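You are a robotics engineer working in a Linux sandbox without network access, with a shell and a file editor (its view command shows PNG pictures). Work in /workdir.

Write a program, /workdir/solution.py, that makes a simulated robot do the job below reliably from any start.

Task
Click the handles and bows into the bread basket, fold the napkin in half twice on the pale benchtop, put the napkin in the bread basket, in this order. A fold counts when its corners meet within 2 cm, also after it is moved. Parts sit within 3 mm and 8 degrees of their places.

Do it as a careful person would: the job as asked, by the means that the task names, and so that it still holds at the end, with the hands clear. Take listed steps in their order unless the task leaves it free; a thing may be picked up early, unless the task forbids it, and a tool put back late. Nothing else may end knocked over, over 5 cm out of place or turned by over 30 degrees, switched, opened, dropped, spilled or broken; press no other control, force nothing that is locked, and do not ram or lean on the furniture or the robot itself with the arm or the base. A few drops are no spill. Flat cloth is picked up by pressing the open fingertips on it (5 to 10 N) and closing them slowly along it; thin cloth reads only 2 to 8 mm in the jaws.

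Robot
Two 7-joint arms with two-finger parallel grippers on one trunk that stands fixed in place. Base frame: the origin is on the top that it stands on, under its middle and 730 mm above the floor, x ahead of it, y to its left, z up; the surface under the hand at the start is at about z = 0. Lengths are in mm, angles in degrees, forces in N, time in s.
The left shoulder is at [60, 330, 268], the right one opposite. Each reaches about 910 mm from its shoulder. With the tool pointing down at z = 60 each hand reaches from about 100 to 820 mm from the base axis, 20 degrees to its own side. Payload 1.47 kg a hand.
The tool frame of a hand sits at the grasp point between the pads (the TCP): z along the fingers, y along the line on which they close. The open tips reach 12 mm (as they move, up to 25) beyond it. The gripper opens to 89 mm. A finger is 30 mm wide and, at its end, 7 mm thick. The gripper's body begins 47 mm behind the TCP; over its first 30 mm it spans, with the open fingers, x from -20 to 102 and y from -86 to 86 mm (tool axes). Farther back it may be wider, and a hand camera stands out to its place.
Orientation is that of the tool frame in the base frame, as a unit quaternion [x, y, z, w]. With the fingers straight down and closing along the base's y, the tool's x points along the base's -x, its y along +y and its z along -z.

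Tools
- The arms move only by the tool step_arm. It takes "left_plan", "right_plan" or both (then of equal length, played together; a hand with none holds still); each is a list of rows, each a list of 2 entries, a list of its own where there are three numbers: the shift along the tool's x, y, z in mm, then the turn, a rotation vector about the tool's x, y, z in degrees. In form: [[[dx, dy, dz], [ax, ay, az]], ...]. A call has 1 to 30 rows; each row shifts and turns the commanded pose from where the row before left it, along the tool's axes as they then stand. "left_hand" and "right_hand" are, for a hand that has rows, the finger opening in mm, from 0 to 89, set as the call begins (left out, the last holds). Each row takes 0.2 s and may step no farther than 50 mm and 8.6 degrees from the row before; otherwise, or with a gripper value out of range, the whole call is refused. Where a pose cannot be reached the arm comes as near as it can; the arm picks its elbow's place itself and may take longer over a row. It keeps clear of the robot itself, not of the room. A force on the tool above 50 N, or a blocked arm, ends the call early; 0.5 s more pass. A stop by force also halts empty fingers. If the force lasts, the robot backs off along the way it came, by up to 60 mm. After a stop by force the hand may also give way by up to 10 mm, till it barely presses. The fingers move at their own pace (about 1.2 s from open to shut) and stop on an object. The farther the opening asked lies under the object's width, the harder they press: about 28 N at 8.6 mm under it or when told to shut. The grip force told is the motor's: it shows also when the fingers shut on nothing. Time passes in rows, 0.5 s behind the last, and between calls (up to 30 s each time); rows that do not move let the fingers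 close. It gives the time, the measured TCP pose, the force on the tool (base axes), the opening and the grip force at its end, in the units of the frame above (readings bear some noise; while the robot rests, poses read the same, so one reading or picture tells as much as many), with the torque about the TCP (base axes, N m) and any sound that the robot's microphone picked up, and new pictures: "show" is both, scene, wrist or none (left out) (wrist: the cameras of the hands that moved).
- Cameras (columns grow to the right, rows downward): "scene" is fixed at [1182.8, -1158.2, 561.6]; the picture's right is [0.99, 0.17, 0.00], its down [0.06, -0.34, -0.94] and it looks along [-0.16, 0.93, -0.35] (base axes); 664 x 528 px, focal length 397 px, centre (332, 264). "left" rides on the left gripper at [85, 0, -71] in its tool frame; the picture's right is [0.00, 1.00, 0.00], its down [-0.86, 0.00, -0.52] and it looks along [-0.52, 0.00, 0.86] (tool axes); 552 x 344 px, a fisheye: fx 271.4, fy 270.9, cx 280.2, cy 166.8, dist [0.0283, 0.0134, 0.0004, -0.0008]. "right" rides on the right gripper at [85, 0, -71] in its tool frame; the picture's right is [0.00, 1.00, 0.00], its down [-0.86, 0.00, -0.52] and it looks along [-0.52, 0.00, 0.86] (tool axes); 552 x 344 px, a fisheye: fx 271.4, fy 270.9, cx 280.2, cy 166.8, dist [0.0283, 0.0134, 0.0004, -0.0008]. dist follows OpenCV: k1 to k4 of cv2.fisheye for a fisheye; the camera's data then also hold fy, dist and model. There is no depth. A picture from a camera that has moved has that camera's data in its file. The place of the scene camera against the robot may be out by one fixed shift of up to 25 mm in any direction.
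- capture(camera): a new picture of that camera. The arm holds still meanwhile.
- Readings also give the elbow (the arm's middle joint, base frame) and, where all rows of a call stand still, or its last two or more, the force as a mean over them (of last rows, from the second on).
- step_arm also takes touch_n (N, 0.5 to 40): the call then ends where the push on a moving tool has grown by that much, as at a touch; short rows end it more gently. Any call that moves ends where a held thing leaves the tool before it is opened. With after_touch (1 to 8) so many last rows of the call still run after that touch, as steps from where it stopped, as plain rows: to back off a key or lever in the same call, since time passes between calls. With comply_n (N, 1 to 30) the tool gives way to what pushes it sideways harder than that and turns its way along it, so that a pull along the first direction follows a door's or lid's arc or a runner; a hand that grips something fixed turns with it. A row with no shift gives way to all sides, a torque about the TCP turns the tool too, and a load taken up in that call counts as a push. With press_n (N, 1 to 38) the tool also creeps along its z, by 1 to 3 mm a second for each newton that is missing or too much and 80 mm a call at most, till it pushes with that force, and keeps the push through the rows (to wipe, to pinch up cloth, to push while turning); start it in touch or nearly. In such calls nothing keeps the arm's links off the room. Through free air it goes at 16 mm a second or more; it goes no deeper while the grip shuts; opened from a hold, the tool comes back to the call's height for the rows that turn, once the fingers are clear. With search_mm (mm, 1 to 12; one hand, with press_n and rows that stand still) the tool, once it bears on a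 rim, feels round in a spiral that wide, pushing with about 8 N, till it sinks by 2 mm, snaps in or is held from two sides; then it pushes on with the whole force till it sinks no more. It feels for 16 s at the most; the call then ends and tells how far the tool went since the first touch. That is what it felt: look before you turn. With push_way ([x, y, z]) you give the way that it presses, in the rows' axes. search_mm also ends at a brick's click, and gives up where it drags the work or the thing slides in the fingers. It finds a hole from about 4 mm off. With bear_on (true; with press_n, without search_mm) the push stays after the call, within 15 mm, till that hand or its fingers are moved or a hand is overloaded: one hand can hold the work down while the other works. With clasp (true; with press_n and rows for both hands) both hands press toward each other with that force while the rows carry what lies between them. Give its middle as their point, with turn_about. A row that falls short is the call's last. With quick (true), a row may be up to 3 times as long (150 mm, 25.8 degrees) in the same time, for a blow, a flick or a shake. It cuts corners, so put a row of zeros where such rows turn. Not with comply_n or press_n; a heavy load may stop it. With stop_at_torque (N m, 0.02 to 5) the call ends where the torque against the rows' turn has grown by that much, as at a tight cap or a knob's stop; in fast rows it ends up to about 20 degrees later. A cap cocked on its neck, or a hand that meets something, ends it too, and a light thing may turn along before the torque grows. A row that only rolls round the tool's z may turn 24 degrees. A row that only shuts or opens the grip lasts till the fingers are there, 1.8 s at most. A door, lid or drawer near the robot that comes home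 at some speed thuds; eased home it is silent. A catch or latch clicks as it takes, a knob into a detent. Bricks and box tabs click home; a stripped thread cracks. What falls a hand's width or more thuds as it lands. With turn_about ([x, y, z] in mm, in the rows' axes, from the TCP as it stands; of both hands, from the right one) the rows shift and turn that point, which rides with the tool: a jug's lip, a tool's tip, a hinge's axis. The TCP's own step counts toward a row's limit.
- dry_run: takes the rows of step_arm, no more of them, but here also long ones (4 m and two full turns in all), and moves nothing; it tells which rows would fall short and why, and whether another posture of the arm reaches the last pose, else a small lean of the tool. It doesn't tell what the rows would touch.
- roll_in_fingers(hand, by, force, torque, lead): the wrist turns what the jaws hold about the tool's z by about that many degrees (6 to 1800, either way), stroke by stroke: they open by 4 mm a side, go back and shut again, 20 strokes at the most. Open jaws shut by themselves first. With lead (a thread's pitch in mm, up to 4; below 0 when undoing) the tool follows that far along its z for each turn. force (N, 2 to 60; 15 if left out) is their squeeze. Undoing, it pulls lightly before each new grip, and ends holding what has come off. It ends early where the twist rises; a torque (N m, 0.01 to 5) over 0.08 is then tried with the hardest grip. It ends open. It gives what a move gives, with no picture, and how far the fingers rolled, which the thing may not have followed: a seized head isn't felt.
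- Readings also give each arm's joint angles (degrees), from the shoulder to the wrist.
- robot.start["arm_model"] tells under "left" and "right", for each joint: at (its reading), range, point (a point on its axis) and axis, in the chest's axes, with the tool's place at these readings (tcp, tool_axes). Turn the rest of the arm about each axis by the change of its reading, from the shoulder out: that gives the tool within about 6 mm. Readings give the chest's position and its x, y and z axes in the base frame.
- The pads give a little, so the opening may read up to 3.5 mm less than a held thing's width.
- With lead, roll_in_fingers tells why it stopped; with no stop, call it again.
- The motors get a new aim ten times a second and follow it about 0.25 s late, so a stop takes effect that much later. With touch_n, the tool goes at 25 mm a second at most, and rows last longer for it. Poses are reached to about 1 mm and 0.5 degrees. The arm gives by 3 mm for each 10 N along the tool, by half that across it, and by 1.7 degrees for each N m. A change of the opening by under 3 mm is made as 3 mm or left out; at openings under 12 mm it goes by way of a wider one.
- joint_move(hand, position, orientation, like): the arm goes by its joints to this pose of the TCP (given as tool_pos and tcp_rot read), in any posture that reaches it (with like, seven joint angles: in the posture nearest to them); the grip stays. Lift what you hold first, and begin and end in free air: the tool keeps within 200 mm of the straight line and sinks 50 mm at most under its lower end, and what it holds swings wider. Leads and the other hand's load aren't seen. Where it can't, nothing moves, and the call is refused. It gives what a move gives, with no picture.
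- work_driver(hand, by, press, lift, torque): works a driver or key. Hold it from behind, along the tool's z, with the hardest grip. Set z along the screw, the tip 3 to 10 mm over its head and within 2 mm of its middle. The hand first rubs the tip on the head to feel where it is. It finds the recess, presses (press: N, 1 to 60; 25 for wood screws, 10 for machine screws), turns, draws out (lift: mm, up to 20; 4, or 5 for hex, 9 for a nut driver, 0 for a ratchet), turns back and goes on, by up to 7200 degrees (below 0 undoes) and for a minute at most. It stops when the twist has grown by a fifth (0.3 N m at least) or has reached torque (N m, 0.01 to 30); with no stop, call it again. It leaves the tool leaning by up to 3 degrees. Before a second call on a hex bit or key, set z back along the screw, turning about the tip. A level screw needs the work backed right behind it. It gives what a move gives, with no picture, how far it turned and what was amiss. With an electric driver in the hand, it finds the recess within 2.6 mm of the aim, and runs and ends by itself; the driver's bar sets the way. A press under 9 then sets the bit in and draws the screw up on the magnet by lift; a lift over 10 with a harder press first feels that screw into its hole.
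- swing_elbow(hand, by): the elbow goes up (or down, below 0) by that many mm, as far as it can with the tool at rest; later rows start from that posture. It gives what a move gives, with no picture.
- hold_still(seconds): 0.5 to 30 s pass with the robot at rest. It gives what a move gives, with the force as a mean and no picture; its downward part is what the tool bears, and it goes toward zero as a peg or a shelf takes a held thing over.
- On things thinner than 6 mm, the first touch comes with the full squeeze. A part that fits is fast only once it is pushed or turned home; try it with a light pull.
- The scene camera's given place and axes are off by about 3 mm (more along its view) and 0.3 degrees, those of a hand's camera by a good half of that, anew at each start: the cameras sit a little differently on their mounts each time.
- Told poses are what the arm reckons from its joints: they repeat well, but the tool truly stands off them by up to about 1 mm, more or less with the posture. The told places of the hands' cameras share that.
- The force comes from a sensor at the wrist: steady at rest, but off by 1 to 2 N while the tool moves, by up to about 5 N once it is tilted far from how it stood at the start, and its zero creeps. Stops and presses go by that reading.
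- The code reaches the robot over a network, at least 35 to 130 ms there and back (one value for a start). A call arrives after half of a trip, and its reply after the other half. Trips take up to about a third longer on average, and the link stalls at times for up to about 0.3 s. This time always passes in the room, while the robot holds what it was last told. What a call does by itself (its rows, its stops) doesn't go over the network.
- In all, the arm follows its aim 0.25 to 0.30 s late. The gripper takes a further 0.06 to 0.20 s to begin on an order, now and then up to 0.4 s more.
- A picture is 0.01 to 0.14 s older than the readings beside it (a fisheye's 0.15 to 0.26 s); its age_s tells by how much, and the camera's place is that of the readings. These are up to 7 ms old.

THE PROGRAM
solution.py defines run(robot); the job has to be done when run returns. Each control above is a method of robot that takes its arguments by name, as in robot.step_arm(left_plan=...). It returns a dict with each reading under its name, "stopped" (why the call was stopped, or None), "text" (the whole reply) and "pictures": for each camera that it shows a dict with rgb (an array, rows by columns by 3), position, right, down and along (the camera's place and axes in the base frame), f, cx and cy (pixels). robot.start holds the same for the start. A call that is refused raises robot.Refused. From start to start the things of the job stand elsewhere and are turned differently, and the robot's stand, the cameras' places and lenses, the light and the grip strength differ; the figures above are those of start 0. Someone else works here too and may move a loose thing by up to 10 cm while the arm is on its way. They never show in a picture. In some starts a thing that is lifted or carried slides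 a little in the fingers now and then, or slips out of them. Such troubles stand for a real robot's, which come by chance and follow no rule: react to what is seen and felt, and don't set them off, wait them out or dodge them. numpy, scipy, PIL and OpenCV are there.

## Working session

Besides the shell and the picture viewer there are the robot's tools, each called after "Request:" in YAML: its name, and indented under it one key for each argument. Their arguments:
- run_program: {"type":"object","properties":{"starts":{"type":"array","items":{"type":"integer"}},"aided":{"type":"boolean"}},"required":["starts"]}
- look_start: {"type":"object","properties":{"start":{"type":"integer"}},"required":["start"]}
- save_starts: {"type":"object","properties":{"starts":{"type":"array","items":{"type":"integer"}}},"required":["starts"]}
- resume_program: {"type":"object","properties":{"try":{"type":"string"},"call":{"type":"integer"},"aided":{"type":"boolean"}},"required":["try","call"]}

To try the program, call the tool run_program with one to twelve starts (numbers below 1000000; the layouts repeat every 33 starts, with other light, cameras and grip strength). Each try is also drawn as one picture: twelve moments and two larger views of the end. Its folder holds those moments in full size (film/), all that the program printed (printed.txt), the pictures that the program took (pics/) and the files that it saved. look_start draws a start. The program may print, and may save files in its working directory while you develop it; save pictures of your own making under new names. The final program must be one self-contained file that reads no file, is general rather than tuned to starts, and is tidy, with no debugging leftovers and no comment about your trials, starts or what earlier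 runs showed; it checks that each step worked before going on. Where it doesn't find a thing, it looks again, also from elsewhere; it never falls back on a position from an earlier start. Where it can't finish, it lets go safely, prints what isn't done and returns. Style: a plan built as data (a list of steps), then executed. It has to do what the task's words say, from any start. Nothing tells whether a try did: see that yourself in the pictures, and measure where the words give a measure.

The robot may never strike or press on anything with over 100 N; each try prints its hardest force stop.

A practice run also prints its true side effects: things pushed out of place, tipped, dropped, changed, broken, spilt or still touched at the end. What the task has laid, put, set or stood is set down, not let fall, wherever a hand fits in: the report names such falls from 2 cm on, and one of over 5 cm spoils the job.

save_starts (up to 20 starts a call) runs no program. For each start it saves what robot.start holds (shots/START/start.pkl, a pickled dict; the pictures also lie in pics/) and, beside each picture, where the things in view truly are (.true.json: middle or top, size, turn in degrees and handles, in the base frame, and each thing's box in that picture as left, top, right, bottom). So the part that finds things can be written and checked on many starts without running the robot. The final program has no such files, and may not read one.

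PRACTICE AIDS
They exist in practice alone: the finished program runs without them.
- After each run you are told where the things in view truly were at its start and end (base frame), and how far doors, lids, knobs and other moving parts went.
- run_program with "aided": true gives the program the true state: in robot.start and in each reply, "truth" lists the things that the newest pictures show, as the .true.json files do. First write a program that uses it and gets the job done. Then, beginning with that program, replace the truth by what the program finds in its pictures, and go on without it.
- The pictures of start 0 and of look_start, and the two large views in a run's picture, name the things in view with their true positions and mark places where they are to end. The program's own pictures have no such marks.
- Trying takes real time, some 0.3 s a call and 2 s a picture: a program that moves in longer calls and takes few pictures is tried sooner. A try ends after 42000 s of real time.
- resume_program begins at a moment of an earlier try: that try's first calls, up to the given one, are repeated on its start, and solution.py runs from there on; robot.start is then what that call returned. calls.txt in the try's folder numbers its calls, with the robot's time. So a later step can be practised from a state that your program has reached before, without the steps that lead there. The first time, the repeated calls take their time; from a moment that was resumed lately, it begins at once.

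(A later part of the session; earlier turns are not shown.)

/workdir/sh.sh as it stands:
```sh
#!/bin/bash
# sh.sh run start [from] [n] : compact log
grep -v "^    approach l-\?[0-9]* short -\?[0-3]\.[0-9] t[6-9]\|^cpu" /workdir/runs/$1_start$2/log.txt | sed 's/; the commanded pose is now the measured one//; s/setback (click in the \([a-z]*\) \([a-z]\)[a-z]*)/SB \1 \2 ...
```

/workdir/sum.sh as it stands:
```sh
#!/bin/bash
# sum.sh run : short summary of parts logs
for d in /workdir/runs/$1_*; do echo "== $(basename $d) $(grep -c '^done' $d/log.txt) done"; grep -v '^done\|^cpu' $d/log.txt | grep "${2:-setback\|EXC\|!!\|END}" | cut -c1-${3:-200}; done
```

Request:
run_program:
  starts: [169,179,182,183,185,187,194,195,166,172]
  aided: true

```text
start 169: the program ran to its end; ended at 670 s after 438 calls; force stops 0; side effects: none; picture: runs/106_start169/film.png
truly, at the start (base frame, mm): rope handle middle [411.0, -567.0, 44.0], turned 91.0 degrees; rope handle middle [409.0, -517.0, 44.0], turned 91.0 degrees; twine bow middle [339.0, -362.0, 17.0], turned -45.0 degrees; twine bow middle [473.0, -417.0, 19.0], turned -103.0 degrees; twine bow middle [445.0, -322.0, 19.0], turned -47.0 degrees; napkin middle [241.0, -151.0, 15.0], its own corners [[370.0, -219.0, 1.0], [311.0, -204.0, 1.0], [131.0, -47.0, 1.0], [212.0, -187.0, 7.0]], 24% lying open; pale benchtop top [170.0, -120.0, 0.0], turned 90.0 degrees; bread basket top [355.0, 190.0, 5.0], turned 90.0 degrees; bread basket middle [355.0, 190.0, 23.0], turned 90.0 degrees; handle board middle [408.0, -457.0, 11.0], turned 91.0 degrees
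truly, at the end (base frame, mm): rope handle middle [355.0, 68.0, 68.0], turned 90.0 degrees; rope handle middle [355.0, 303.0, 68.0], turned 90.0 degrees; twine bow middle [237.0, 185.0, 49.0], turned -88.0 degrees; twine bow middle [237.0, 115.0, 49.0], turned -91.0 degrees; twine bow middle [237.0, 255.0, 49.0], turned -89.0 degrees; napkin middle [241.0, -151.0, 15.0], its own corners [[370.0, -219.0, 1.0], [311.0, -204.0, 1.0], [131.0, -47.0, 1.0], [212.0, -187.0, 7.0]], 24% lying open; pale benchtop top [170.0, -120.0, 0.0], turned 90.0 degrees; bread basket top [355.0, 185.0, 5.0], turned 90.0 degrees; bread basket middle [355.0, 185.0, 23.0], turned 90.0 degrees

start 179: the program ran to its end; ended at 795 s after 521 calls; force stops 0; side effects: none; picture: runs/106_start179/film.png
truly, at the start (base frame, mm): rope handle middle [344.0, -665.0, 44.0], turned 103.0 degrees; rope handle middle [332.0, -616.0, 44.0], turned 103.0 degrees; twine bow middle [238.0, -565.0, 14.0], turned -91.0 degrees; twine bow middle [249.0, -427.0, 10.0], turned -38.0 degrees; twine bow middle [326.0, -433.0, 19.0], turned 169.0 degrees; napkin middle [72.0, -180.0, 13.0], its own corners [[213.0, -233.0, 9.0], [148.0, -230.0, 1.0], [-28.0, -67.0, 1.0], [51.0, -247.0, 1.0]], 30% lying open; pale benchtop top [70.0, -220.0, 0.0], turned 90.0 degrees; bread basket top [255.0, 90.0, 5.0], turned 90.0 degrees; bread basket middle [255.0, 90.0, 23.0], turned 90.0 degrees; lantern foot middle [-215.0, -665.0, 83.0], turned 90.0 degrees
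truly, at the end (base frame, mm): rope handle middle [253.0, -36.0, 68.0], turned 90.0 degrees; rope handle middle [251.0, 199.0, 68.0], turned 90.0 degrees; twine bow middle [135.0, 11.0, 49.0], turned 93.0 degrees; twine bow middle [135.0, 81.0, 49.0], turned -92.0 degrees; twine bow middle [134.0, 151.0, 49.0], turned -90.0 degrees; napkin middle [72.0, -180.0, 13.0], its own corners [[213.0, -233.0, 9.0], [148.0, -230.0, 1.0], [-28.0, -67.0, 1.0], [51.0, -247.0, 1.0]], 30% lying open; pale benchtop top [70.0, -220.0, 0.0], turned 90.0 degrees; bread basket top [252.0, 82.0, 5.0], turned 90.0 degrees; bread basket middle [252.0, 82.0, 23.0], turned 90.0 degrees

start 182: the program ran to its end; ended at 901 s after 563 calls; force stops 0; side effects: none; picture: runs/106_start182/film.png
truly, at the start (base frame, mm): rope handle middle [399.0, -200.0, 44.0], turned 99.0 degrees; rope handle middle [392.0, -151.0, 44.0], turned 99.0 degrees; twine bow middle [305.0, 10.0, 19.0], turned 176.0 degrees; twine bow middle [409.0, -37.0, 25.0], turned 99.0 degrees; twine bow middle [418.0, 35.0, 19.0], turned 180.0 degrees; napkin middle [253.0, 190.0, 14.0], its own corners [[396.0, 155.0, 1.0], [322.0, 159.0, 1.0], [102.0, 259.0, 1.0], [259.0, 126.0, 1.0]], 31% lying open; pale benchtop top [120.0, 230.0, 0.0], turned 90.0 degrees; bread basket top [305.0, 540.0, 5.0], turned 90.0 degrees; handle board middle [382.0, -92.0, 11.0], turned 99.0 degrees; bread basket middle [305.0, 540.0, 23.0], turned 90.0 degrees
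truly, at the end (base frame, mm): rope handle middle [306.0, 402.0, 68.0], turned 93.0 degrees; rope handle middle [292.0, 636.0, 68.0], turned 94.0 degrees; twine bow middle [393.0, 734.0, 14.0], turned 168.0 degrees; twine bow middle [177.0, 582.0, 49.0], turned -85.0 degrees; napkin middle [253.0, 190.0, 14.0], its own corners [[396.0, 155.0, 1.0], [322.0, 159.0, 1.0], [102.0, 259.0, 1.0], [259.0, 126.0, 1.0]], 31% lying open; bread basket top [299.0, 519.0, 5.0], turned 94.0 degrees; bread basket middle [299.0, 519.0, 23.0], turned 94.0 degrees

start 183: the program ran to its end; ended at 690 s after 431 calls; force stops 0; side effects: none; picture: runs/106_start183/film.png
truly, at the start (base frame, mm): rope handle middle [329.0, -607.0, 44.0], turned 88.0 degrees; rope handle middle [331.0, -557.0, 44.0], turned 88.0 degrees; twine bow middle [326.0, -526.0, 19.0], turned 7.0 degrees; twine bow middle [378.0, -370.0, 19.0], turned 17.0 degrees; twine bow middle [310.0, -363.0, 19.0], turned 42.0 degrees; napkin middle [131.0, -168.0, 16.0], its own corners [[252.0, -235.0, 1.0], [198.0, -221.0, 1.0], [-18.0, -93.0, 1.0], [117.0, -208.0, 9.0]], 26% lying open; pale benchtop top [120.0, -170.0, 0.0], turned 90.0 degrees; bread basket top [305.0, 140.0, 5.0], turned 90.0 degrees; bread basket middle [305.0, 140.0, 23.0], turned 90.0 degrees; lantern foot middle [-165.0, -615.0, 83.0], turned 90.0 degrees; dyed twine ball middle [-225.0, -735.0, 34.0], turned -50.0 degrees
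truly, at the end (base frame, mm): rope handle middle [302.0, 16.0, 68.0], turned 90.0 degrees; rope handle middle [302.0, 251.0, 68.0], turned 90.0 degrees; twine bow middle [185.0, 204.0, 49.0], turned -89.0 degrees; twine bow middle [184.0, 64.0, 49.0], turned -90.0 degrees; twine bow middle [184.0, 134.0, 49.0], turned -90.0 degrees; napkin middle [131.0, -168.0, 16.0], its own corners [[252.0, -235.0, 1.0], [198.0, -221.0, 1.0], [-18.0, -93.0, 1.0], [117.0, -208.0, 9.0]], 26% lying open; pale benchtop top [120.0, -170.0, 0.0], turned 90.0 degrees; bread basket top [302.0, 133.0, 5.0], turned 90.0 degrees; bread basket middle [302.0, 133.0, 23.0], turned 90.0 degrees

start 185: the program ran to its end; ended at 900 s after 584 calls; force stops 0; side effects: none; picture: runs/106_start185/film.png
truly, at the start (base frame, mm): rope handle middle [370.0, -499.0, 44.0], turned 86.0 degrees; rope handle middle [374.0, -449.0, 44.0], turned 86.0 degrees; twine bow middle [415.0, -258.0, 16.0], turned -160.0 degrees; twine bow middle [417.0, -341.0, 25.0], turned 86.0 degrees; twine bow middle [346.0, -246.0, 10.0], turned -64.0 degrees; napkin middle [241.0, -78.0, 14.0], its own corners [[370.0, -173.0, 1.0], [303.0, -131.0, 1.0], [110.0, 34.0, 1.0], [184.0, -138.0, 1.0]], 29% lying open; pale benchtop top [120.0, -70.0, 0.0], turned 90.0 degrees; bread basket top [305.0, 240.0, 5.0], turned 90.0 degrees; handle board middle [378.0, -389.0, 11.0], turned 86.0 degrees; bread basket middle [305.0, 240.0, 23.0], turned 90.0 degrees
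truly, at the end (base frame, mm): rope handle middle [293.0, -464.0, 20.0], turned 7.0 degrees; rope handle middle [305.0, 355.0, 68.0], turned 90.0 degrees; twine bow middle [405.0, -239.0, 14.0], turned -158.0 degrees; twine bow middle [417.0, -340.0, 25.0], turned 86.0 degrees; twine bow middle [346.0, -246.0, 10.0], turned -65.0 degrees; napkin middle [241.0, -78.0, 14.0], its own corners [[370.0, -173.0, 1.0], [303.0, -131.0, 1.0], [110.0, 34.0, 1.0], [184.0, -138.0, 1.0]], 29% lying open; pale benchtop top [120.0, -70.0, 0.0], turned 90.0 degrees; bread basket top [305.0, 237.0, 5.0], turned 90.0 degrees; handle board middle [378.0, -388.0, 11.0], turned 86.0 degrees

start 187: the program ran to its end; ended at 904 s after 556 calls; force stops 0; side effects: none; picture: runs/106_start187/film.png
truly, at the start (base frame, mm): rope handle middle [398.0, -204.0, 44.0], turned 89.0 degrees; rope handle middle [399.0, -154.0, 44.0], turned 89.0 degrees; twine bow middle [347.0, -106.0, 19.0], turned 20.0 degrees; twine bow middle [323.0, -45.0, 9.0], turned 67.0 degrees; twine bow middle [470.0, 35.0, 11.0], turned 95.0 degrees; napkin middle [207.0, 179.0, 14.0], its own corners [[345.0, 140.0, 1.0], [268.0, 157.0, 1.0], [43.0, 229.0, 1.0], [200.0, 104.0, 1.0]], 27% lying open; pale benchtop top [120.0, 230.0, 0.0], turned 90.0 degrees; bread basket top [305.0, 540.0, 5.0], turned 90.0 degrees; handle board middle [401.0, -94.0, 11.0], turned 89.0 degrees; bread basket middle [305.0, 540.0, 23.0], turned 90.0 degrees
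truly, at the end (base frame, mm): rope handle middle [297.0, 407.0, 68.0], turned 91.0 degrees; rope handle middle [292.0, 642.0, 68.0], turned 91.0 degrees; twine bow middle [179.0, 452.0, 50.0], turned -89.0 degrees; twine bow middle [176.0, 592.0, 49.0], turned -89.0 degrees; twine bow middle [177.0, 522.0, 49.0], turned -92.0 degrees; napkin middle [207.0, 179.0, 14.0], its own corners [[345.0, 140.0, 1.0], [268.0, 157.0, 1.0], [43.0, 229.0, 1.0], [200.0, 104.0, 1.0]], 27% lying open; pale benchtop top [120.0, 230.0, 0.0], turned 90.0 degrees; bread basket top [295.0, 525.0, 5.0], turned 91.0 degrees; bread basket middle [295.0, 525.0, 23.0], turned 91.0 degrees

start 194: the program ran to its end; ended at 900 s after 578 calls; force stops 0; side effects: bb bow2 is still touched; picture: runs/106_start194/film.png
truly, at the start (base frame, mm): rope handle middle [388.0, -206.0, 44.0], turned 98.0 degrees; rope handle middle [382.0, -157.0, 44.0], turned 98.0 degrees; twine bow middle [312.0, 20.0, 19.0], turned 38.0 degrees; twine bow middle [440.0, -34.0, 11.0], turned -92.0 degrees; twine bow middle [376.0, 47.0, 14.0], turned -58.0 degrees; napkin middle [214.0, 181.0, 13.0], its own corners [[355.0, 143.0, 1.0], [286.0, 149.0, 1.0], [73.0, 243.0, 1.0], [213.0, 117.0, 1.0]], 27% lying open; pale benchtop top [120.0, 230.0, 0.0], turned 90.0 degrees; bread basket top [305.0, 540.0, 5.0], turned 90.0 degrees; handle board middle [374.0, -97.0, 11.0], turned 98.0 degrees; bread basket middle [305.0, 540.0, 23.0], turned 90.0 degrees
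truly, at the end (base frame, mm): rope handle middle [292.0, 479.0, 68.0], turned -91.0 degrees; rope handle middle [296.0, 714.0, 68.0], turned -91.0 degrees; twine bow middle [177.0, 598.0, 49.0], turned 93.0 degrees; twine bow middle [178.0, 668.0, 49.0], turned -91.0 degrees; twine bow middle [238.0, -135.0, 8.0], turned 92.0 degrees; napkin middle [214.0, 181.0, 13.0], its own corners [[355.0, 143.0, 1.0], [286.0, 149.0, 1.0], [73.0, 243.0, 1.0], [213.0, 117.0, 1.0]], 27% lying open; pale benchtop top [120.0, 230.0, 0.0], turned 90.0 degrees; bread basket top [294.0, 596.0, 5.0], turned 89.0 degrees; handle board middle [374.0, -97.0, 11.0], turned 97.0 degrees; wound flower pot middle [-165.0, -65.0, 38.0], turned 90.0 degrees; lantern foot middle [-165.0, -215.0, 83.0], turned 90.0 degrees; gear board middle [75.0, -80.0, -335.0], turned 90.0 degrees

start 195: the program ran to its end; ended at 906 s after 601 calls; force stops 0; side effects: none; picture: runs/106_start195/film.png
truly, at the start (base frame, mm): rope handle middle [317.0, -665.0, 44.0], turned 88.0 degrees; rope handle middle [319.0, -615.0, 44.0], turned 88.0 degrees; twine bow middle [256.0, -505.0, 19.0], turned 71.0 degrees; twine bow middle [415.0, -560.0, 14.0], turned 88.0 degrees; twine bow middle [363.0, -435.0, 19.0], turned -168.0 degrees; napkin middle [89.0, -167.0, 14.0], its own corners [[224.0, -218.0, 1.0], [154.0, -207.0, 1.0], [-45.0, -77.0, 1.0], [87.0, -229.0, 1.0]], 26% lying open; pale benchtop top [70.0, -220.0, 0.0], turned 90.0 degrees; bread basket top [255.0, 90.0, 5.0], turned 90.0 degrees; bread basket middle [255.0, 90.0, 23.0], turned 90.0 degrees; lantern foot middle [-215.0, -665.0, 83.0], turned 90.0 degrees
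truly, at the end (base frame, mm): rope handle middle [252.0, -34.0, 68.0], turned 90.0 degrees; rope handle middle [252.0, 201.0, 68.0], turned 90.0 degrees; twine bow middle [255.0, -504.0, 19.0], turned 70.0 degrees; twine bow middle [134.0, 153.0, 49.0], turned 90.0 degrees; twine bow middle [134.0, 83.0, 49.0], turned -89.0 degrees; napkin middle [89.0, -167.0, 14.0], its own corners [[224.0, -218.0, 1.0], [154.0, -207.0, 1.0], [-45.0, -77.0, 1.0], [87.0, -229.0, 1.0]], 26% lying open; pale benchtop top [70.0, -220.0, 0.0], turned 90.0 degrees; bread basket top [252.0, 83.0, 5.0], turned 90.0 degrees; bread basket middle [252.0, 83.0, 23.0], turned 90.0 degrees; winder base middle [-215.0, 145.0, 37.0], turned 90.0 degrees; dyed twine ball middle [-155.0, 345.0, 31.0], turned -50.0 degrees; large twine ball middle [-265.0, 330.0, 38.0], turned -50.0 degrees

start 166: the program ran to its end; ended at 902 s after 600 calls; force stops 1, the hardest at 50 N; side effects: none; picture: runs/106_start166/film.png
truly, at the start (base frame, mm): rope handle middle [719.0, -404.0, 44.0], turned 119.0 degrees; rope handle middle [695.0, -361.0, 44.0], turned 119.0 degrees; twine bow middle [545.0, -286.0, 14.0], turned 119.0 degrees; twine bow middle [703.0, -241.0, 11.0], turned 103.0 degrees; twine bow middle [639.0, -184.0, 19.0], turned -156.0 degrees; napkin middle [316.0, -242.0, 14.0], its own corners [[454.0, -189.0, 1.0], [399.0, -233.0, 1.0], [161.0, -260.0, 2.0], [320.0, -299.0, 1.0]], 25% lying open; pale benchtop top [276.0, -247.0, 0.0], turned 135.0 degrees; bread basket top [187.0, 103.0, 5.0], turned 135.0 degrees; handle board middle [665.0, -308.0, 11.0], turned 119.0 degrees; wound flower pot middle [283.0, -657.0, 38.0], turned 135.0 degrees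; bread basket middle [187.0, 103.0, 23.0], turned 135.0 degrees
truly, at the end (base frame, mm): rope handle middle [271.0, 15.0, 68.0], turned -45.0 degrees; rope handle middle [103.0, 179.0, 68.0], turned 136.0 degrees; twine bow middle [105.0, 13.0, 49.0], turned 137.0 degrees; twine bow middle [155.0, -36.0, 50.0], turned 142.0 degrees; twine bow middle [55.0, 62.0, 49.0], turned -44.0 degrees; napkin middle [316.0, -242.0, 14.0], its own corners [[454.0, -189.0, 1.0], [399.0, -233.0, 1.0], [161.0, -260.0, 2.0], [320.0, -299.0, 1.0]], 25% lying open; pale benchtop top [276.0, -247.0, 0.0], turned 135.0 degrees; bread basket top [187.0, 97.0, 5.0], turned 136.0 degrees; lantern foot middle [389.0, -764.0, 83.0], turned 135.0 degrees; handle board middle [664.0, -310.0, 11.0], turned 120.0 degrees; wound flower pot middle [283.0, -657.0, 38.0], turned 135.0 degrees; dyed twine ball middle [432.0, -891.0, 34.0], turned -5.0 degrees

start 172: the program ran to its end; ended at 903 s after 591 calls; force stops 0; side effects: bb bow2 on the floor; picture: runs/106_start172/film.png
truly, at the start (base frame, mm): rope handle middle [721.0, -382.0, 44.0], turned 132.0 degrees; rope handle middle [687.0, -345.0, 44.0], turned 132.0 degrees; twine bow middle [609.0, -350.0, 19.0], turned 145.0 degrees; twine bow middle [604.0, -179.0, 19.0], turned 117.0 degrees; twine bow middle [693.0, -240.0, 10.0], turned -51.0 degrees; napkin middle [346.0, -124.0, 12.0], its own corners [[492.0, -112.0, 3.0], [425.0, -129.0, 1.0], [180.0, -153.0, 1.0], [352.0, -189.0, 1.0]], 26% lying open; pale benchtop top [276.0, -247.0, 0.0], turned 135.0 degrees; bread basket top [187.0, 103.0, 5.0], turned 135.0 degrees; handle board middle [647.0, -301.0, 11.0], turned 132.0 degrees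; bread basket middle [187.0, 103.0, 23.0], turned 135.0 degrees; wound flower pot middle [283.0, -657.0, 38.0], turned 135.0 degrees
truly, at the end (base frame, mm): rope handle middle [270.0, 14.0, 68.0], turned -45.0 degrees; rope handle middle [103.0, 179.0, 68.0], turned 135.0 degrees; twine bow middle [54.0, 62.0, 49.0], turned -45.0 degrees; twine bow middle [104.0, 13.0, 49.0], turned 135.0 degrees; napkin middle [346.0, -124.0, 12.0], its own corners [[492.0, -112.0, 3.0], [425.0, -129.0, 1.0], [180.0, -153.0, 1.0], [352.0, -189.0, 1.0]], 26% lying open; pale benchtop top [276.0, -247.0, 0.0], turned 135.0 degrees; bread basket top [186.0, 97.0, 5.0], turned 135.0 degrees; lantern foot middle [389.0, -764.0, 83.0], turned 135.0 degrees; handle board middle [646.0, -300.0, 11.0], turned 132.0 degrees; wound flower pot middle [283.0, -657.0, 38.0], turned 135.0 degrees; dyed twine ball middle [432.0, -891.0, 34.0], turned -5.0 degrees
```

```bash
cd /workdir; ./sum.sh 106 "setback\|EXC\|!!\|END\|refused\| sw " 150 | sed 's/setback (click in the //' | uniq -c | cut -c1-160 | head -120
```

```text
      1 == 106_start166 4 done
      1 left bow): the left bow does not stand in line
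      1    refused it found no way there; nothing moved
      1    !! step_arm 437.6 stopped in row 5 (right hand): the held thing left the tool; the commanded pose is now the measured one
      1 middle bow): the bow has slipped
      7    refused it found no way there; nothing moved
      1 middle bow): the middle bow does not stand in line
      1    !! step_arm 725.6 stopped in row 9 (right hand): the force on the tool passed its limit at 50 N (the readings are from after the stop); the command
      1    refused it found no way there; nothing moved
      1 right bow): the right bow does not stand in line
      1 EXC TimeoutError('limit') [('run', 2145), ('execute', 1968), ('click_in', 1543), ('press_home', 1465), ('check_square', 1455), ('new', 2085), ('look_a
      1 == 106_start169 5 done
      4    refused it found no way there; nothing moved
      1    sw the right arm finds no way to [236. 256. 190.] [59.0, 28.0, -2.0, 91.0, 0.0, 63.0, 73.0]
      1 left bow): the right arm can't get there
      4    refused it found no way there; nothing moved
      1    sw the right arm finds no way to [237. 257. 190.] [56.0, 28.0, 2.0, 90.0, 0.0, 63.0, -16.0]
      1 left bow): the right arm can't get there
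      5    refused it found no way there; nothing moved
      1 END 670 basket [307,219] 0 ['[-117,0,68]y0t0', '[118,0,68]y0t0', '[0,118,49]y2t0', '[-70,118,49]y-1t0', '[70,118,49]y1t0']
      1 == 106_start172 4 done
      1    !! joint_move 237.5 stopped (right hand): the held thing left the tool; the commanded pose is now the measured one
      1    sw the right arm was held up: stopped (right hand): the held thing left the tool; the commanded pose is now the measured one [34.0, 7.0, 1.0, 120.0
      1 left bow): the bow has slipped
      2 left bow): the left bow does not stand in line
      1    refused it found no way there; nothing moved
      1    !! joint_move 581.4 stopped (right hand): the held thing left the tool; the commanded pose is now the measured one
      1    sw the right arm was held up: stopped (right hand): the held thing left the tool; the commanded pose is now the measured one [30.0, 5.0, -1.0, 128.
      1 middle bow): the bow has slipped
      1    refused it found no way there; nothing moved
      1    !! step_arm 696.9 stopped in row 4 (right hand): the held thing left the tool; the commanded pose is now the measured one
      1 middle bow): the bow has slipped
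      1 EXC TimeoutError('limit') [('run', 2145), ('execute', 1968), ('click_in', 1541), ('set_in', 1520), ('fetch_bow', 1510), ('find_bows', 1167), ('new', 2
      1 == 106_start179 5 done
      6    refused it found no way there; nothing moved
      1 right bow): the right bow does not stand in line
      1 right bow): the right bow has not clicked
      1 right bow): the right bow does not stand in line
      1 END 794 basket [308,219] 0 ['[-118,-1,68]y0t0', '[117,1,68]y0t0', '[-71,117,49]y3t0', '[-1,117,49]y-2t0', '[69,118,49]y0t0']
      1 == 106_start182 3 done
      1    !! joint_move 240.5 stopped (left hand): the held thing left the tool; the commanded pose is now the measured one
      1    sw the left arm was held up: stopped (left hand): the held thing left the tool; the commanded pose is now the measured one [-22.0, -27.0, 2.0, 144.
      1 left bow): the bow has slipped
      2    refused it found no way there; nothing moved
      3 left bow): the left bow does not stand in line
      1 left bow): the left bow has not clicked
      1 left bow): the left bow does not stand in line
      1    !! step_arm 710.5 stopped in row 6 (left hand): the held thing left the tool; the commanded pose is now the measured one
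      1 left bow): the bow has slipped
      1    sw the left hand can't reach [162. 750. 150.] [-37.0, 20.0, -1.0, 100.0, -29.0, 75.0, -57.0]
      1 left bow): the left bow has not clicked
      1 EXC TimeoutError('limit') [('run', 2145), ('execute', 1968), ('click_in', 1541), ('set_in', 1520), ('fetch_bow', 1512), ('new', 2085), ('look_at_bows'
      1 == 106_start183 5 done
      5    refused it found no way there; nothing moved
      1 END 690 basket [307,222] 0 ['[-117,0,68]y0t0', '[118,0,68]y0t0', '[71,117,49]y1t0', '[-69,118,49]y0t0', '[1,118,49]y0t0']
      1 == 106_start185 1 done
      1    !! joint_move 193.3 stopped (right hand): the held thing left the tool; the commanded pose is now the measured one
      1    sw the right arm was held up: stopped (right hand): the held thing left the tool; the commanded pose is now the measured one [53.0, 8.0, 2.0, 109.0
      1 right handle): the handle has slipped
      1 right handle): the fallen handle is nowhere to be seen
      1 right handle): the fingers missed the handle
      3 right handle): no hand gets at the handle
      1 EXC TimeoutError('limit') [('run', 2145), ('execute', 1968), ('click_in', 1541), ('set_in', 1520), ('fetch_handle', 1501), ('find_fallen_handle', 1148
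      1 == 106_start187 4 done
      1 left bow): the left hand can't bring the left bow to its seat
      1 middle bow): the middle bow has not clicked
      1 middle bow): the middle bow does not stand in line
      1 right bow): the right bow has not clicked
      1 right bow): the right bow does not stand in line
      8    refused it found no way there; nothing moved
      1 EXC TimeoutError('limit') [('run', 2145), ('execute', 1968), ('click_in', 1543), ('press_home', 1463), ('find_basket', 1111), ('find', 1097), ('look',
      1 == 106_start194 4 done
      1 left handle): the left handle does not go into its holes
      1 middle bow): the middle bow does not stand in line
      3 middle bow): the middle bow has not clicked
      1 right bow): the left hand can't bring the right bow to its seat
      1 EXC TimeoutError('limit') [('run', 2145), ('execute', 1968), ('click_in', 1541), ('set_in', 1526), ('new', 2085), ('lay', 1391), ('release', 1372), ('
      1 == 106_start195 4 done
      1 left bow): the fingers met something on their way to the bow
      1 middle bow): the bow is not where it was
      1 middle bow): the middle bow does not stand in line
      2 right bow): the bow is not where it was
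      1 EXC TimeoutError('limit') [('run', 2145), ('execute', 1968), ('click_in', 1541), ('set_in', 1520), ('fetch_bow', 1512), ('new', 2085), ('look_at_bows'
```

```bash
cd /workdir; for s in 166 182; do echo == $s; ./sh.sh 106 $s 9 120 130 | grep -v "refused\|measure"; done
```

```text
== 166
   pressed 25 227 True dz -0.5
DONE right handle
   see []
  274 take loops r l-60 hold [-1,4] o 38.0 t90(90) d[0.0,1.5,0.1] y-0 firm
    approach l32 short 7.4 t0
   dabs 305 4 [0.4,0.3,5.7] [-1.2,-0.2,6.2] [0.0,-0.4,6.7] [-0.5,0.9,0.8] o 46.4
   see ['t0(0) d[-1.2,0.7,0.1] y-1']
SB left b: the left bow does not stand in line
   see ['t0(0) d[-1.1,0.8,0.4] y-1']
  347 take loops r l-0 hold [-1,9] o 46.8 t0(0) d[-1.1,0.8,0.4] y-1 firm
    approach l-3 short 9.5 t0
   dabs 368 2 [-0.3,-0.1,8.3] [0.4,0.7,2.1] o 46.8
   see ['t0(0) d[-0.8,0.5,0.4] y-1']
    approach l0 short -1.4 
   pressed 38 403 True z 87
DONE left bow
   !! step_arm 437.6 stopped in row 5 (right hand): the held thing left the tool
  438 take loops r l0 hold [-7,3] o 18.1 t90(91) d[0.8,0.7,-0.8] y0 
SB middle b: the bow has slipped
    approach l0 short -4.1 t90
   laid []
  484 take loops r l-60 hold [-15,8] o 38.0 t180(180) d[-0.6,0.4,-0.2] y-0 
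   laid [-200,280]
  546 take loops r l-50 hold [-7,2] o 38.0 t90(90) d[0.1,-0.9,0.5] y0 firm
    approach l40 short 8.8 t0
   dabs 576 1 [0.1,0.2,1.2] o 46.4
   see ['t0(0) d[-0.9,-0.1,0.9] y-0']
SB middle b: the middle bow does not stand in line
   see ['t0(0) d[-1.0,0.1,0.1] y0']
  619 take loops r l10 hold [0,9] o 46.8 t0(0) d[-1.0,0.1,0.1] y0 firm
    approach l10 short 9.1 t0
   dabs 641 2 [0.2,-0.3,7.9] [0.5,0.4,2.5] o 46.8
   see ['t0(0) d[-0.3,0.8,1.1] y1']
    approach l14 short 2.2 
   pressed 38 674 True z 89
DONE middle bow
   see ['t90(92) d[1.1,1.4,1.2] y1']
  714 take loops r l0 hold [-6,3] o 38.0 t90(92) d[1.2,1.4,-0.6] y0 
   !! step_arm 725.6 stopped in row 9 (right hand): the force on the tool passed its limit at 50 N (the readings are from after th
   laid [-400,360]
  760 take loops r l-60 hold [-6,4] o 38.4 t90(90) d[-0.5,1.1,0.0] y-0 firm
    approach l32 short 8.1 t0
   dabs 789 2 [0.2,-0.2,3.5] [0.7,0.4,1.3] o 46.8
   see ['t8(0) d[0.3,-1.8,1.0] y1']
SB right b: the right bow does not stand in line
   see ['t9(0) d[0.4,-2.2,0.9] y1']
  845 take loops l l9 hold [0,9] o 46.8 t9(0) d[0.4,-2.2,0.9] y1 firm
    approach l5 short 7.3 t0
   dabs 881 6 [0.2,-0.1,7.0] [0.7,2.0,7.5] [-0.6,-1.4,6.0] [0.1,-1.7,7.2] [-1.1,-2.4,0.8] o 45.1
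EXC TimeoutError('limit') [('run', 2145), ('execute', 1968), ('click_in', 1543), ('press_home', 1465), ('check_square', 1455), ('n
== 182
   pressed 25 190 True dz -10.9
DONE right handle
   see ['t0(0) d[-0.4,-1.4,1.8] y1']
  237 take loops l l-0 hold [-1,8] o 38.4 t0(0) d[-0.5,-1.5,0.7] y0 firm
   !! joint_move 240.5 stopped (left hand): the held thing left the tool
   sw the left arm was held up: stopped (left hand): the held thing left the tool [-22.0, -27.0, 2.0, 144.0, 11.0, 53.0, -44.0]
SB left b: the bow has slipped
  284 take loops l l-60 hold [-7,3] o 37.9 t90(90) d[-1.3,-0.8,-1.4] y-0 firm
    approach l32 short 8.2 t0
   dabs 318 2 [0.6,-0.5,5.9] [0.8,-0.4,1.9] o 46.3
   see ['t0(0) d[-0.5,0.5,1.6] y2']
SB left b: the left bow does not stand in line
   see ['t8(0) d[0.1,-0.8,0.3] y2']
  370 take loops l l28 hold [0,7] o 46.8 t8(0) d[0.1,-0.8,0.3] y2 firm
    approach l26 short 7.8 t0
   dabs 401 5 [-0.6,0.3,7.8] [0.3,-1.6,7.6] [1.8,0.3,7.5] [0.5,2.0,6.0] [-0.8,1.3,1.7] o 46.8
   see ['t0(0) d[-0.2,-0.0,1.2] y2']
SB left b: the left bow does not stand in line
   see ['t0(0) d[-0.1,0.3,1.4] y1']
  451 take loops l l20 hold [1,7] o 46.8 t0(0) d[-0.1,0.3,1.4] y1 firm
    approach l21 short 7.2 t0
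   dabs 486 6 [0.1,1.0,5.8] [-0.3,0.1,6.8] [-0.2,1.6,-0.5] [4.9,1.3,7.5] [-0.4,1.6,0.4] o 46.1
   see ['t0(0) d[-0.7,0.2,1.7] y1']
SB left b: the left bow does not stand in line
   see ['t0(0) d[-0.7,-0.2,1.6] y1']
  540 take loops l l20 hold [1,7] o 46.8 t0(0) d[-0.7,-0.2,1.6] y1 firm
    approach l21 short 7.7 t0
   dabs 568 4 [0.4,0.0,6.3] [0.0,0.1,6.4] [-0.6,-0.5,7.7] [0.3,0.6,0.9] o 46.8
   see ['t0(0) d[-0.6,0.4,1.6] y1']
    approach l14 short 2.3 
   pressed 38 608 False z 84
SB left b: the left bow has not clicked
   see ['t48(0) d[6.5,1.6,-1.8] y2']
SB left b: the left bow does not stand in line
   see ['t51(0) d[5.9,1.1,-3.5] y1']
  662 take loops l l-21 hold [0,6] o 37.9 t51(0) d[5.9,1.1,-3.5] y1 firm
    approach l-38 short 8.3 t66
   laid [520,160]
   !! step_arm 710.5 stopped in row 6 (left hand): the held thing left the tool
  710 take loops l l30 hold [11,2] o 18.7 t180(180) d[0.2,0.4,0.2] y-1 
SB left b: the bow has slipped
   sw the left hand can't reach [162. 750. 150.] [-37.0, 20.0, -1.0, 100.0, -29.0, 75.0, -57.0]
    approach l0 short -4.2 t150
   laid []
  770 take loops l l-39 hold [7,5] o 38.4 t90(90) d[1.0,1.4,-0.4] y0 firm
    approach l49 short 7.4 t0
   dabs 805 5 [0.6,-0.9,7.8] [-0.7,1.5,7.4] [-0.9,0.2,7.5] [1.1,0.3,7.6] [0.7,2.1,0.8] o 46.8
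   see ['t0(0) d[-0.0,0.5,1.5] y1']
    approach l14 short 2.2 
   pressed 38 847 False z 87
SB left b: the left bow has not clicked
   see ['t0(0) d[-0.1,-0.2,1.4] y1']
    approach l14 short 2.0 
   pressed 38 886 True z 88
DONE left bow
   see ['t180(180) d[0.5,-0.5,-2.0] y0']
EXC TimeoutError('limit') [('run', 2145), ('execute', 1968), ('click_in', 1541), ('set_in', 1520), ('fetch_bow', 1512), ('new', 20
```

```bash
cd /workdir; cat dev/plog.py | head -40; for s in 187 194 195; do echo == $s; ./sh.sh 106 $s 9 120 130 | grep -v "refused\|measure\|^ *[0-9]* *see \[\]"; done
```

```text
# ---- dev logging for real-scene runs
import sys
TRUTH={}
def _see(self,arm):
    r=self.robot.capture(camera=arm.name); self.truth=r.get('truth') or []; self.pic=r['pictures'][arm.name]
    for n in {t['name'] for t in self.truth}: TRUTH[n]=[t for t in self.truth if t['name']==n]
    LOG.append(dict(tag=TAG[0],pic=self.pic,truth=self.truth,t=self.reply['t'],bench=tuple(self.bench) if self.bench else None,o=arm.opening,arm=arm.name,tool=tuple(arm.pose),mount=tuple(arm.mount)))
    return View(self.pic,arm.opening,arm.mount)
Rig.see=_see; TAG=['']; OUT={}
def I(v): return str(np.round(v).astype(int).tolist()).replace(' ','')
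def F(v): return str(np.round(np.asarray(v,float),1).tolist()).replace(' ','')
def err(name,pose,period=360):
    ts=[t for t in TRUTH.get(name,[]) if 'centre' in t]
    if not ts: return '?'
    t=min(ts,key=lambda t:apart(t['centre'],pose.p)); return F(pose.to_own(t['centre'])[:2])+'y%.1f'%wrap(t['yaw']-heading(pose.R[:,0]),period)
def berr(b):
    ts=TRUTH.get('twine bow',[])
    if not ts: return '?'
    c=b.to_base([0,0,-9.5]); t=min(ts,key=lambda t:norm(t['centre']-c))
    return 't%.0f(%d) d%s y%.0f'%(tilt(b.R[:,2]),t['tilt'],F(t['centre']-c),wrap(t['yaw']-heading(b.R[:,0]),180))
def logged(fn):
    def run(robot):
        out=sys.stdout; sys.stdout=open('log.txt','w',buffering=1); t0=time.process_time()
        for t in robot.start.get('truth') or []: TRUTH.setdefault(t['name'],[]).append(t)
        try: guarded(fn)(robot)
        finally:
            print('cpu %.0f'%(time.process_time()-t0)); pickle.dump(LOG,open('log.pkl','wb')); pickle.dump(OUT,open('out.pkl','wb')); sys.stdout=out
    return run
== 187
   pressed 25 170 True dz -1.0
DONE right handle
  220 take loops l l28 hold [6,3] o 38.4 t57(56) d[-1.4,-1.2,-0.1] y0 firm
SB left b: the left hand can't bring the left bow to its seat
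   laid [520,120]
  285 take loops l l-26 hold [0,3] o 38.8 t66(66) d[1.3,-2.7,0.4] y0 firm
    approach l44 short 7.4 t0
   dabs 320 4 [0.2,-0.0,7.4] [-0.3,1.3,7.3] [-0.1,-1.4,7.3] [-1.8,-0.0,-0.2] o 46.8
   see ['t0(0) d[0.2,-1.5,2.2] y1']
    approach l14 short 3.2 
   pressed 38 364 True z 89
DONE left bow
  399 take loops l l-40 hold [-11,3] o 38.8 t90(91) d[-0.6,-0.9,-0.3] y-0 firm
    approach l48 short 7.7 t0
   dabs 444 7 [0.5,-0.4,7.5] [-0.5,0.3,7.5] [-1.9,-1.4,7.6] [1.8,0.9,7.7] [-2.0,1.8,1.3] o 46.8
   see ['t0(0) d[-0.6,-2.0,1.6] y1']
    approach l28 short 6.4 
   pressed 38 482 False z 90
SB middle b: the middle bow has not clicked
   see ['t0(0) d[-0.2,-1.9,2.3] y1']
SB middle b: the middle bow does not stand in line
   see ['t0(0) d[-0.4,-2.0,2.0] y1']
  530 take loops l l30 hold [6,7] o 46.8 t0(0) d[-0.4,-2.0,2.0] y1 firm
    approach l31 short 7.5 t0
   dabs 598 17 [-0.3,-0.7,7.5] [-0.2,1.2,7.6] [-1.6,0.7,6.3] [-3.0,1.0,5.7] [-2.2,1.3,0.5] o 46.8
   see ['t0(0) d[0.0,-1.7,2.0] y1']
    approach l28 short 6.3 
   pressed 38 638 True z 90
DONE middle bow
  671 take loops l l20 hold [-6,-1] o 38.4 t90(90) d[-1.1,-1.0,-1.2] y-1 
   laid [520,120]
  724 take loops l l-40 hold [-11,3] o 38.8 t90(90) d[1.3,-2.4,0.1] y0 firm
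    approach l48 short 8.1 t0
   dabs 762 6 [-0.8,-0.6,7.9] [0.7,0.9,7.9] [-0.9,1.2,6.5] [0.1,1.6,7.7] [-1.9,1.6,1.9] o 46.8
   see ['t0(0) d[-0.7,-1.9,0.9] y1']
    approach l28 short 5.9 
   pressed 38 803 False z 89
SB right b: the right bow has not clicked
   see ['t0(0) d[-0.5,-2.1,1.2] y1']
SB right b: the right bow does not stand in line
   see ['t0(0) d[-0.5,-1.7,2.2] y1']
  856 take loops l l-20 hold [-1,6] o 46.8 t0(0) d[-0.5,-1.7,2.2] y1 firm
    approach l-23 short 7.3 t0
   dabs 894 1 [-0.3,0.4,-0.2] o 46.8
EXC TimeoutError('limit') [('run', 2145), ('execute', 1968), ('click_in', 1543), ('press_home', 1463), ('find_basket', 1111), ('fi
== 194
   laid [520,360]
   fallen 230 t93(93) d[-2.0,-1.7,0.6] y-0 at[146,730,7]
  268 take foot l l-43 hold [-11,2] o 11.5 t93(93) d[-2.0,-1.7,0.6] y-0 at[146,730,7] firm
    approach l50 short 9.9 t0
   dabs 301 1 [0.3,0.1,2.8] o 14.1
    approach l0 short 0.1 
   pressed 38 326 True z 124
DONE left handle
  350 take top l l10 hold [-1,13] o 8.8  firm
    approach l10 short 8.8 t0
   dabs 411 15 [-0.5,-0.0,8.5] [1.3,0.2,9.0] [2.9,1.4,7.5] [1.7,3.1,8.6] [3.7,2.1,1.2] o 10.9
   pressed 25 415 True dz -0.4
DONE right handle
  463 take loops l l-40 hold [-11,2] o 38.7 t90(90) d[-0.5,-0.6,0.3] y-1 firm
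    approach l48 short 9.8 t0
   dabs 489 1 [-0.5,-0.3,2.5] o 46.7
   see ['t0(0) d[-1.1,-1.6,0.4] y0']
    approach l14 short 2.9 
   pressed 38 529 True z 89
DONE left bow
  563 take loops l l-60 hold [-6,5] o 38.7 t90(90) d[-0.4,-0.9,-0.8] y-0 firm
    approach l34 short 7.8 t0
   dabs 592 3 [-0.2,-0.2,7.0] [0.7,0.9,8.1] [-0.6,-0.7,1.0] o 46.7
   see ['t30(33) d[-1.1,-1.0,1.4] y0']
SB middle b: the middle bow does not stand in line
   see ['t30(33) d[-0.9,-0.9,1.6] y1']
  637 take loops l l30 hold [0,8] o 38.4 t30(33) d[-0.9,-0.9,1.6] y1 firm
    approach l-3 short 9.4 t0
   dabs 682 9 [-0.1,-0.0,9.4] [0.1,-1.9,9.3] [-1.7,0.7,8.2] [-1.3,2.1,8.4] [-2.5,1.4,1.8] o 46.7
   see ['t0(0) d[-1.2,-1.1,1.3] y0']
    approach l14 short 2.8 
   pressed 38 722 False z 89
SB middle b: the middle bow has not clicked
   see ['t0(0) d[-1.5,-1.2,1.6] y1']
    approach l14 short 2.9 
   pressed 38 759 False z 88
SB middle b: the middle bow has not clicked
   see ['t0(0) d[-1.9,-1.4,0.9] y1']
    approach l14 short 3.0 
   pressed 38 796 False z 89
SB middle b: the middle bow has not clicked
   see ['t0(0) d[-1.0,-0.6,1.3] y1']
    approach l14 short 3.0 
   pressed 38 835 True z 89
DONE middle bow
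  875 take loops l l36 hold [11,1] o 38.7 t79(77) d[-0.4,-0.1,-0.6] y0 firm
SB right b: the left hand can't bring the right bow to its seat
EXC TimeoutError('limit') [('run', 2145), ('execute', 1968), ('click_in', 1541), ('set_in', 1526), ('new', 2085), ('lay', 1391), (
== 195
DONE left handle
  199 take top r l0 hold [0,13] o 9.0  firm
    approach l1 short 9.2 t0
   dabs 220 1 [-0.1,0.1,1.9] o 10.9
   pressed 25 224 True dz 0.2
DONE right handle
  266 take loops r l20 hold [6,-1] o 38.2 t180(180) d[0.2,0.4,0.5] y-2 
    approach l-59 short -0.1 t100
   laid [-520,200]
  308 take loops r l-60 hold [-16,8] o 38.2 t180(180) d[0.3,0.0,-0.2] y-0 
   laid [-520,200]
    approach l-60 short 6.3 
SB left b: the fingers met something on their way to the bow
  381 take loops r l-40 hold [-11,3] o 38.6 t90(90) d[-0.2,-0.3,0.8] y-0 firm
    approach l46 short 9.2 t0
   dabs 420 6 [-0.3,0.7,9.0] [-0.1,-1.5,9.4] [0.5,2.5,1.7] [4.7,2.2,8.7] [0.5,2.3,2.0] o 46.8
   see ['t0(0) d[-1.0,0.3,0.5] y-0']
    approach l0 short -0.9 
   pressed 38 456 True z 86
DONE left bow
   see ['t111(90) d[0.3,1.3,-3.8] y-13']
SB middle b: the bow is not where it was
  593 take loops l l-30 hold [5,5] o 39.4 t90(90) d[0.4,1.8,0.0] y3 firm
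   laid [520,80]
  646 take loops r l-36 hold [-7,6] o 38.6 t66(66) d[0.5,0.7,0.8] y0 firm
    approach l34 short 7.4 t0
   dabs 674 3 [-0.2,0.5,5.7] [1.1,0.9,7.4] [-0.2,0.0,0.8] o 46.8
   see ['t0(0) d[-0.6,0.9,-0.9] y-0']
SB middle b: the middle bow does not stand in line
   see ['t0(0) d[-1.0,1.5,0.6] y-1']
  721 take loops r l-0 hold [0,9] o 46.8 t0(0) d[-1.0,1.5,0.6] y-1 firm
    approach l-1 short 9.1 t0
   dabs 738 1 [-0.4,-0.0,2.4] o 46.8
   see ['t0(0) d[-0.6,0.8,-0.4] y-0']
    approach l0 short -0.9 
   pressed 38 772 True z 86
DONE middle bow
SB right b: the bow is not where it was
   see ['t110(90) d[0.6,1.6,-3.3] y-14']
SB right b: the bow is not where it was
EXC TimeoutError('limit') [('run', 2145), ('execute', 1968), ('click_in', 1541), ('set_in', 1520), ('fetch_bow', 1512), ('new', 20
```

```bash
cd /workdir; cat dev/off.py; grep -h -B1 "pressed 38" runs/{095,10[2456]}_*/log.txt | grep -v "^--" | paste - - | awk '{print $2, $8}' | sort | uniq -c; for s in 187 194; do grep -B4 "can't bring" runs/106_start$s/log.txt | cut -c1-140; done; ./sh.sh 106 172 9 120 130 | grep -v "refused\|measure\|^ *[0-9]* *see \[\]" | tail -32; ./sh.sh 106 185 6 120 130 | grep -v "refused\|measure\|^ *[0-9]* *see \[\]" | tail -22
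```

```text
import pickle,glob,sys,os
exec(''.join(open(f'/workdir/src/{f}').read() for f in sorted(os.listdir('/workdir/src')) if f[0]<'y' and f.endswith('.py')))
sys.path.insert(0,'/workdir'); from mont import mont
np.set_printoptions(precision=1,suppress=True,linewidth=170)
def pairs_of(run):
    L=[l for l in pickle.load(open(run+'/log.pkl','rb')) if l['tag']=='v']
    return list(zip(L[::3],L[1::3],L[2::3]))
def truec(l):
    t=[x for x in l['truth'] if x['name']=='napkin']
    return np.array(t[0]['own_corners']) if t else None
def ortho(ls,size=(440,440),cell=1.35,at=(0,190)):
    B=Pose(*ls[0]['bench']); P=Plan(B.carrying(level([*at,2],180)),size,cell)
    im=P.draw([View(l['pic'],l.get('o',89)) for l in ls])[0].astype(np.uint8)[::-1,::-1][::-1,:,::-1][:,:].copy()
    im=P.draw([View(l['pic'],l.get('o',89)) for l in ls])[0].astype(np.uint8)[...,::-1].copy()
    c=truec(ls[-1])
    if c is not None:
        for i,k in enumerate(P.index(c).astype(int)): cv2.circle(im,tuple(k),5,[(0,0,255),(0,200,0),(255,0,255),(0,255,255)][i],1)
    return im[:,::-1].copy()
      1 l-14 False
      2 l-14 True
      1 l0 38
      1 l0 False
     28 l0 True
      6 l14 False
      9 l14 True
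      2 l28 False
      2 l28 True
      3 step_arm (right
   see []
  220 take loops l l28 hold [6,3] o 38.4 t57(56) d[-1.4,-1.2,-0.1] y0 firm
   measure [0.3,0.8,0.4] t57(57) d[-0.8,-0.4,-0.3] y-0 firm
   measure [-0.3,2.5,-0.5] t12(12) d[-0.3,-3.2,0.4] y1 
setback (click in the left bow): the left hand can't bring the left bow to its seat
done: click in the middle bow
  875 take loops l l36 hold [11,1] o 38.7 t79(77) d[-0.4,-0.1,-0.6] y0 firm
   measure [-0.6,1.0,-0.4] t79(78) d[0.0,-0.6,-1.1] y2 firm
   measure [-0.2,0.1,-0.2] t31(31) d[-2.1,-0.2,0.7] y1 firm
setback (click in the right bow): the left hand can't bring the right bow to its seat
    approach l-2 short 8.9 t0
   dabs 381 2 [-0.2,0.2,7.2] [0.6,0.8,1.6] o 46.9
   see ['t0(0) d[-0.4,1.3,1.2] y-1']
SB left b: the left bow does not stand in line
   see ['t0(0) d[-0.7,1.2,0.5] y-1']
  425 take loops r l-0 hold [-1,9] o 46.9 t0(0) d[-0.7,1.2,0.5] y-1 firm
    approach l-2 short 8.8 t0
   dabs 453 3 [0.0,0.1,6.9] [-0.0,-0.5,7.7] [0.1,0.5,1.6] o 46.9
   see ['t0(0) d[-0.4,0.6,0.2] y-1']
    approach l0 short -0.7 
   pressed 38 492 True z 86
DONE left bow
  528 take loops r l20 hold [-6,-3] o 36.7 t90(90) d[1.4,0.0,0.3] y0 
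   laid [-400,360]
  575 take loops r l-60 hold [-6,4] o 38.5 t90(90) d[0.1,0.7,-0.2] y0 firm
   !! joint_move 581.4 stopped (right hand): the held thing left the tool
   sw the right arm was held up: stopped (right hand): the held thing left the tool [30.0, 5.0, -1.0, 128.0, 19.0, 20.0, -9.0]
SB middle b: the bow has slipped
   see ['t180(180) d[0.1,0.2,0.4] y0']
  638 take loops r l-60 hold [-12,2] o 38.5 t180(180) d[0.4,0.4,-0.7] y0 
   laid [-400,360]
  687 take loops r l-36 hold [-7,5] o 38.5 t66(66) d[1.1,0.6,0.7] y1 firm
   !! step_arm 696.9 stopped in row 4 (right hand): the held thing left the tool
SB middle b: the bow has slipped
  755 take loops r l-26 hold [-11,3] o 38.5 t66(66) d[-1.2,0.7,1.6] y0 firm
    approach l39 short 8.2 t0
   dabs 792 7 [0.4,-0.7,8.2] [0.1,1.0,8.2] [-0.1,3.3,1.1] [5.7,2.5,8.1] [-0.3,3.7,1.4] o 46.9
   see ['t0(0) d[-0.9,1.3,1.3] y1']
    approach l14 short 2.6 
   pressed 38 833 True z 89
DONE middle bow
EXC TimeoutError('limit') [('run', 2145), ('execute', 1968), ('click_in', 1541), ('set_in', 1520), ('fetch_bow', 1510), ('find_bow
  191 take top r l0 hold [0,13] o 8.8  firm
   !! joint_move 193.3 stopped (right hand): the held thing left the tool
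   sw the right arm was held up: stopped (right hand): the held thing left the tool [53.0, 8.0, 2.0, 109.0, -1.0, 48.0, 4.0]
SB right h: the handle has slipped
SB right h: the fallen handle is nowhere to be seen
SB right h: the fingers missed the handle
   fallen 230 t76(89) d[-1.7,-0.3,9.3] y76 at[293,-464,20]
SB right h: no hand gets at the handle
   fallen 230 t77(89) d[-2.0,-0.2,9.1] y79 at[293,-464,20]
SB right h: no hand gets at the handle
   fallen 230 t76(89) d[-2.6,-0.6,8.8] y74 at[293,-464,20]
SB right h: no hand gets at the handle
EXC TimeoutError('limit') [('run', 2145), ('execute', 1968), ('click_in', 1541), ('set_in', 1520), ('fetch_handle', 1501), ('find_
```

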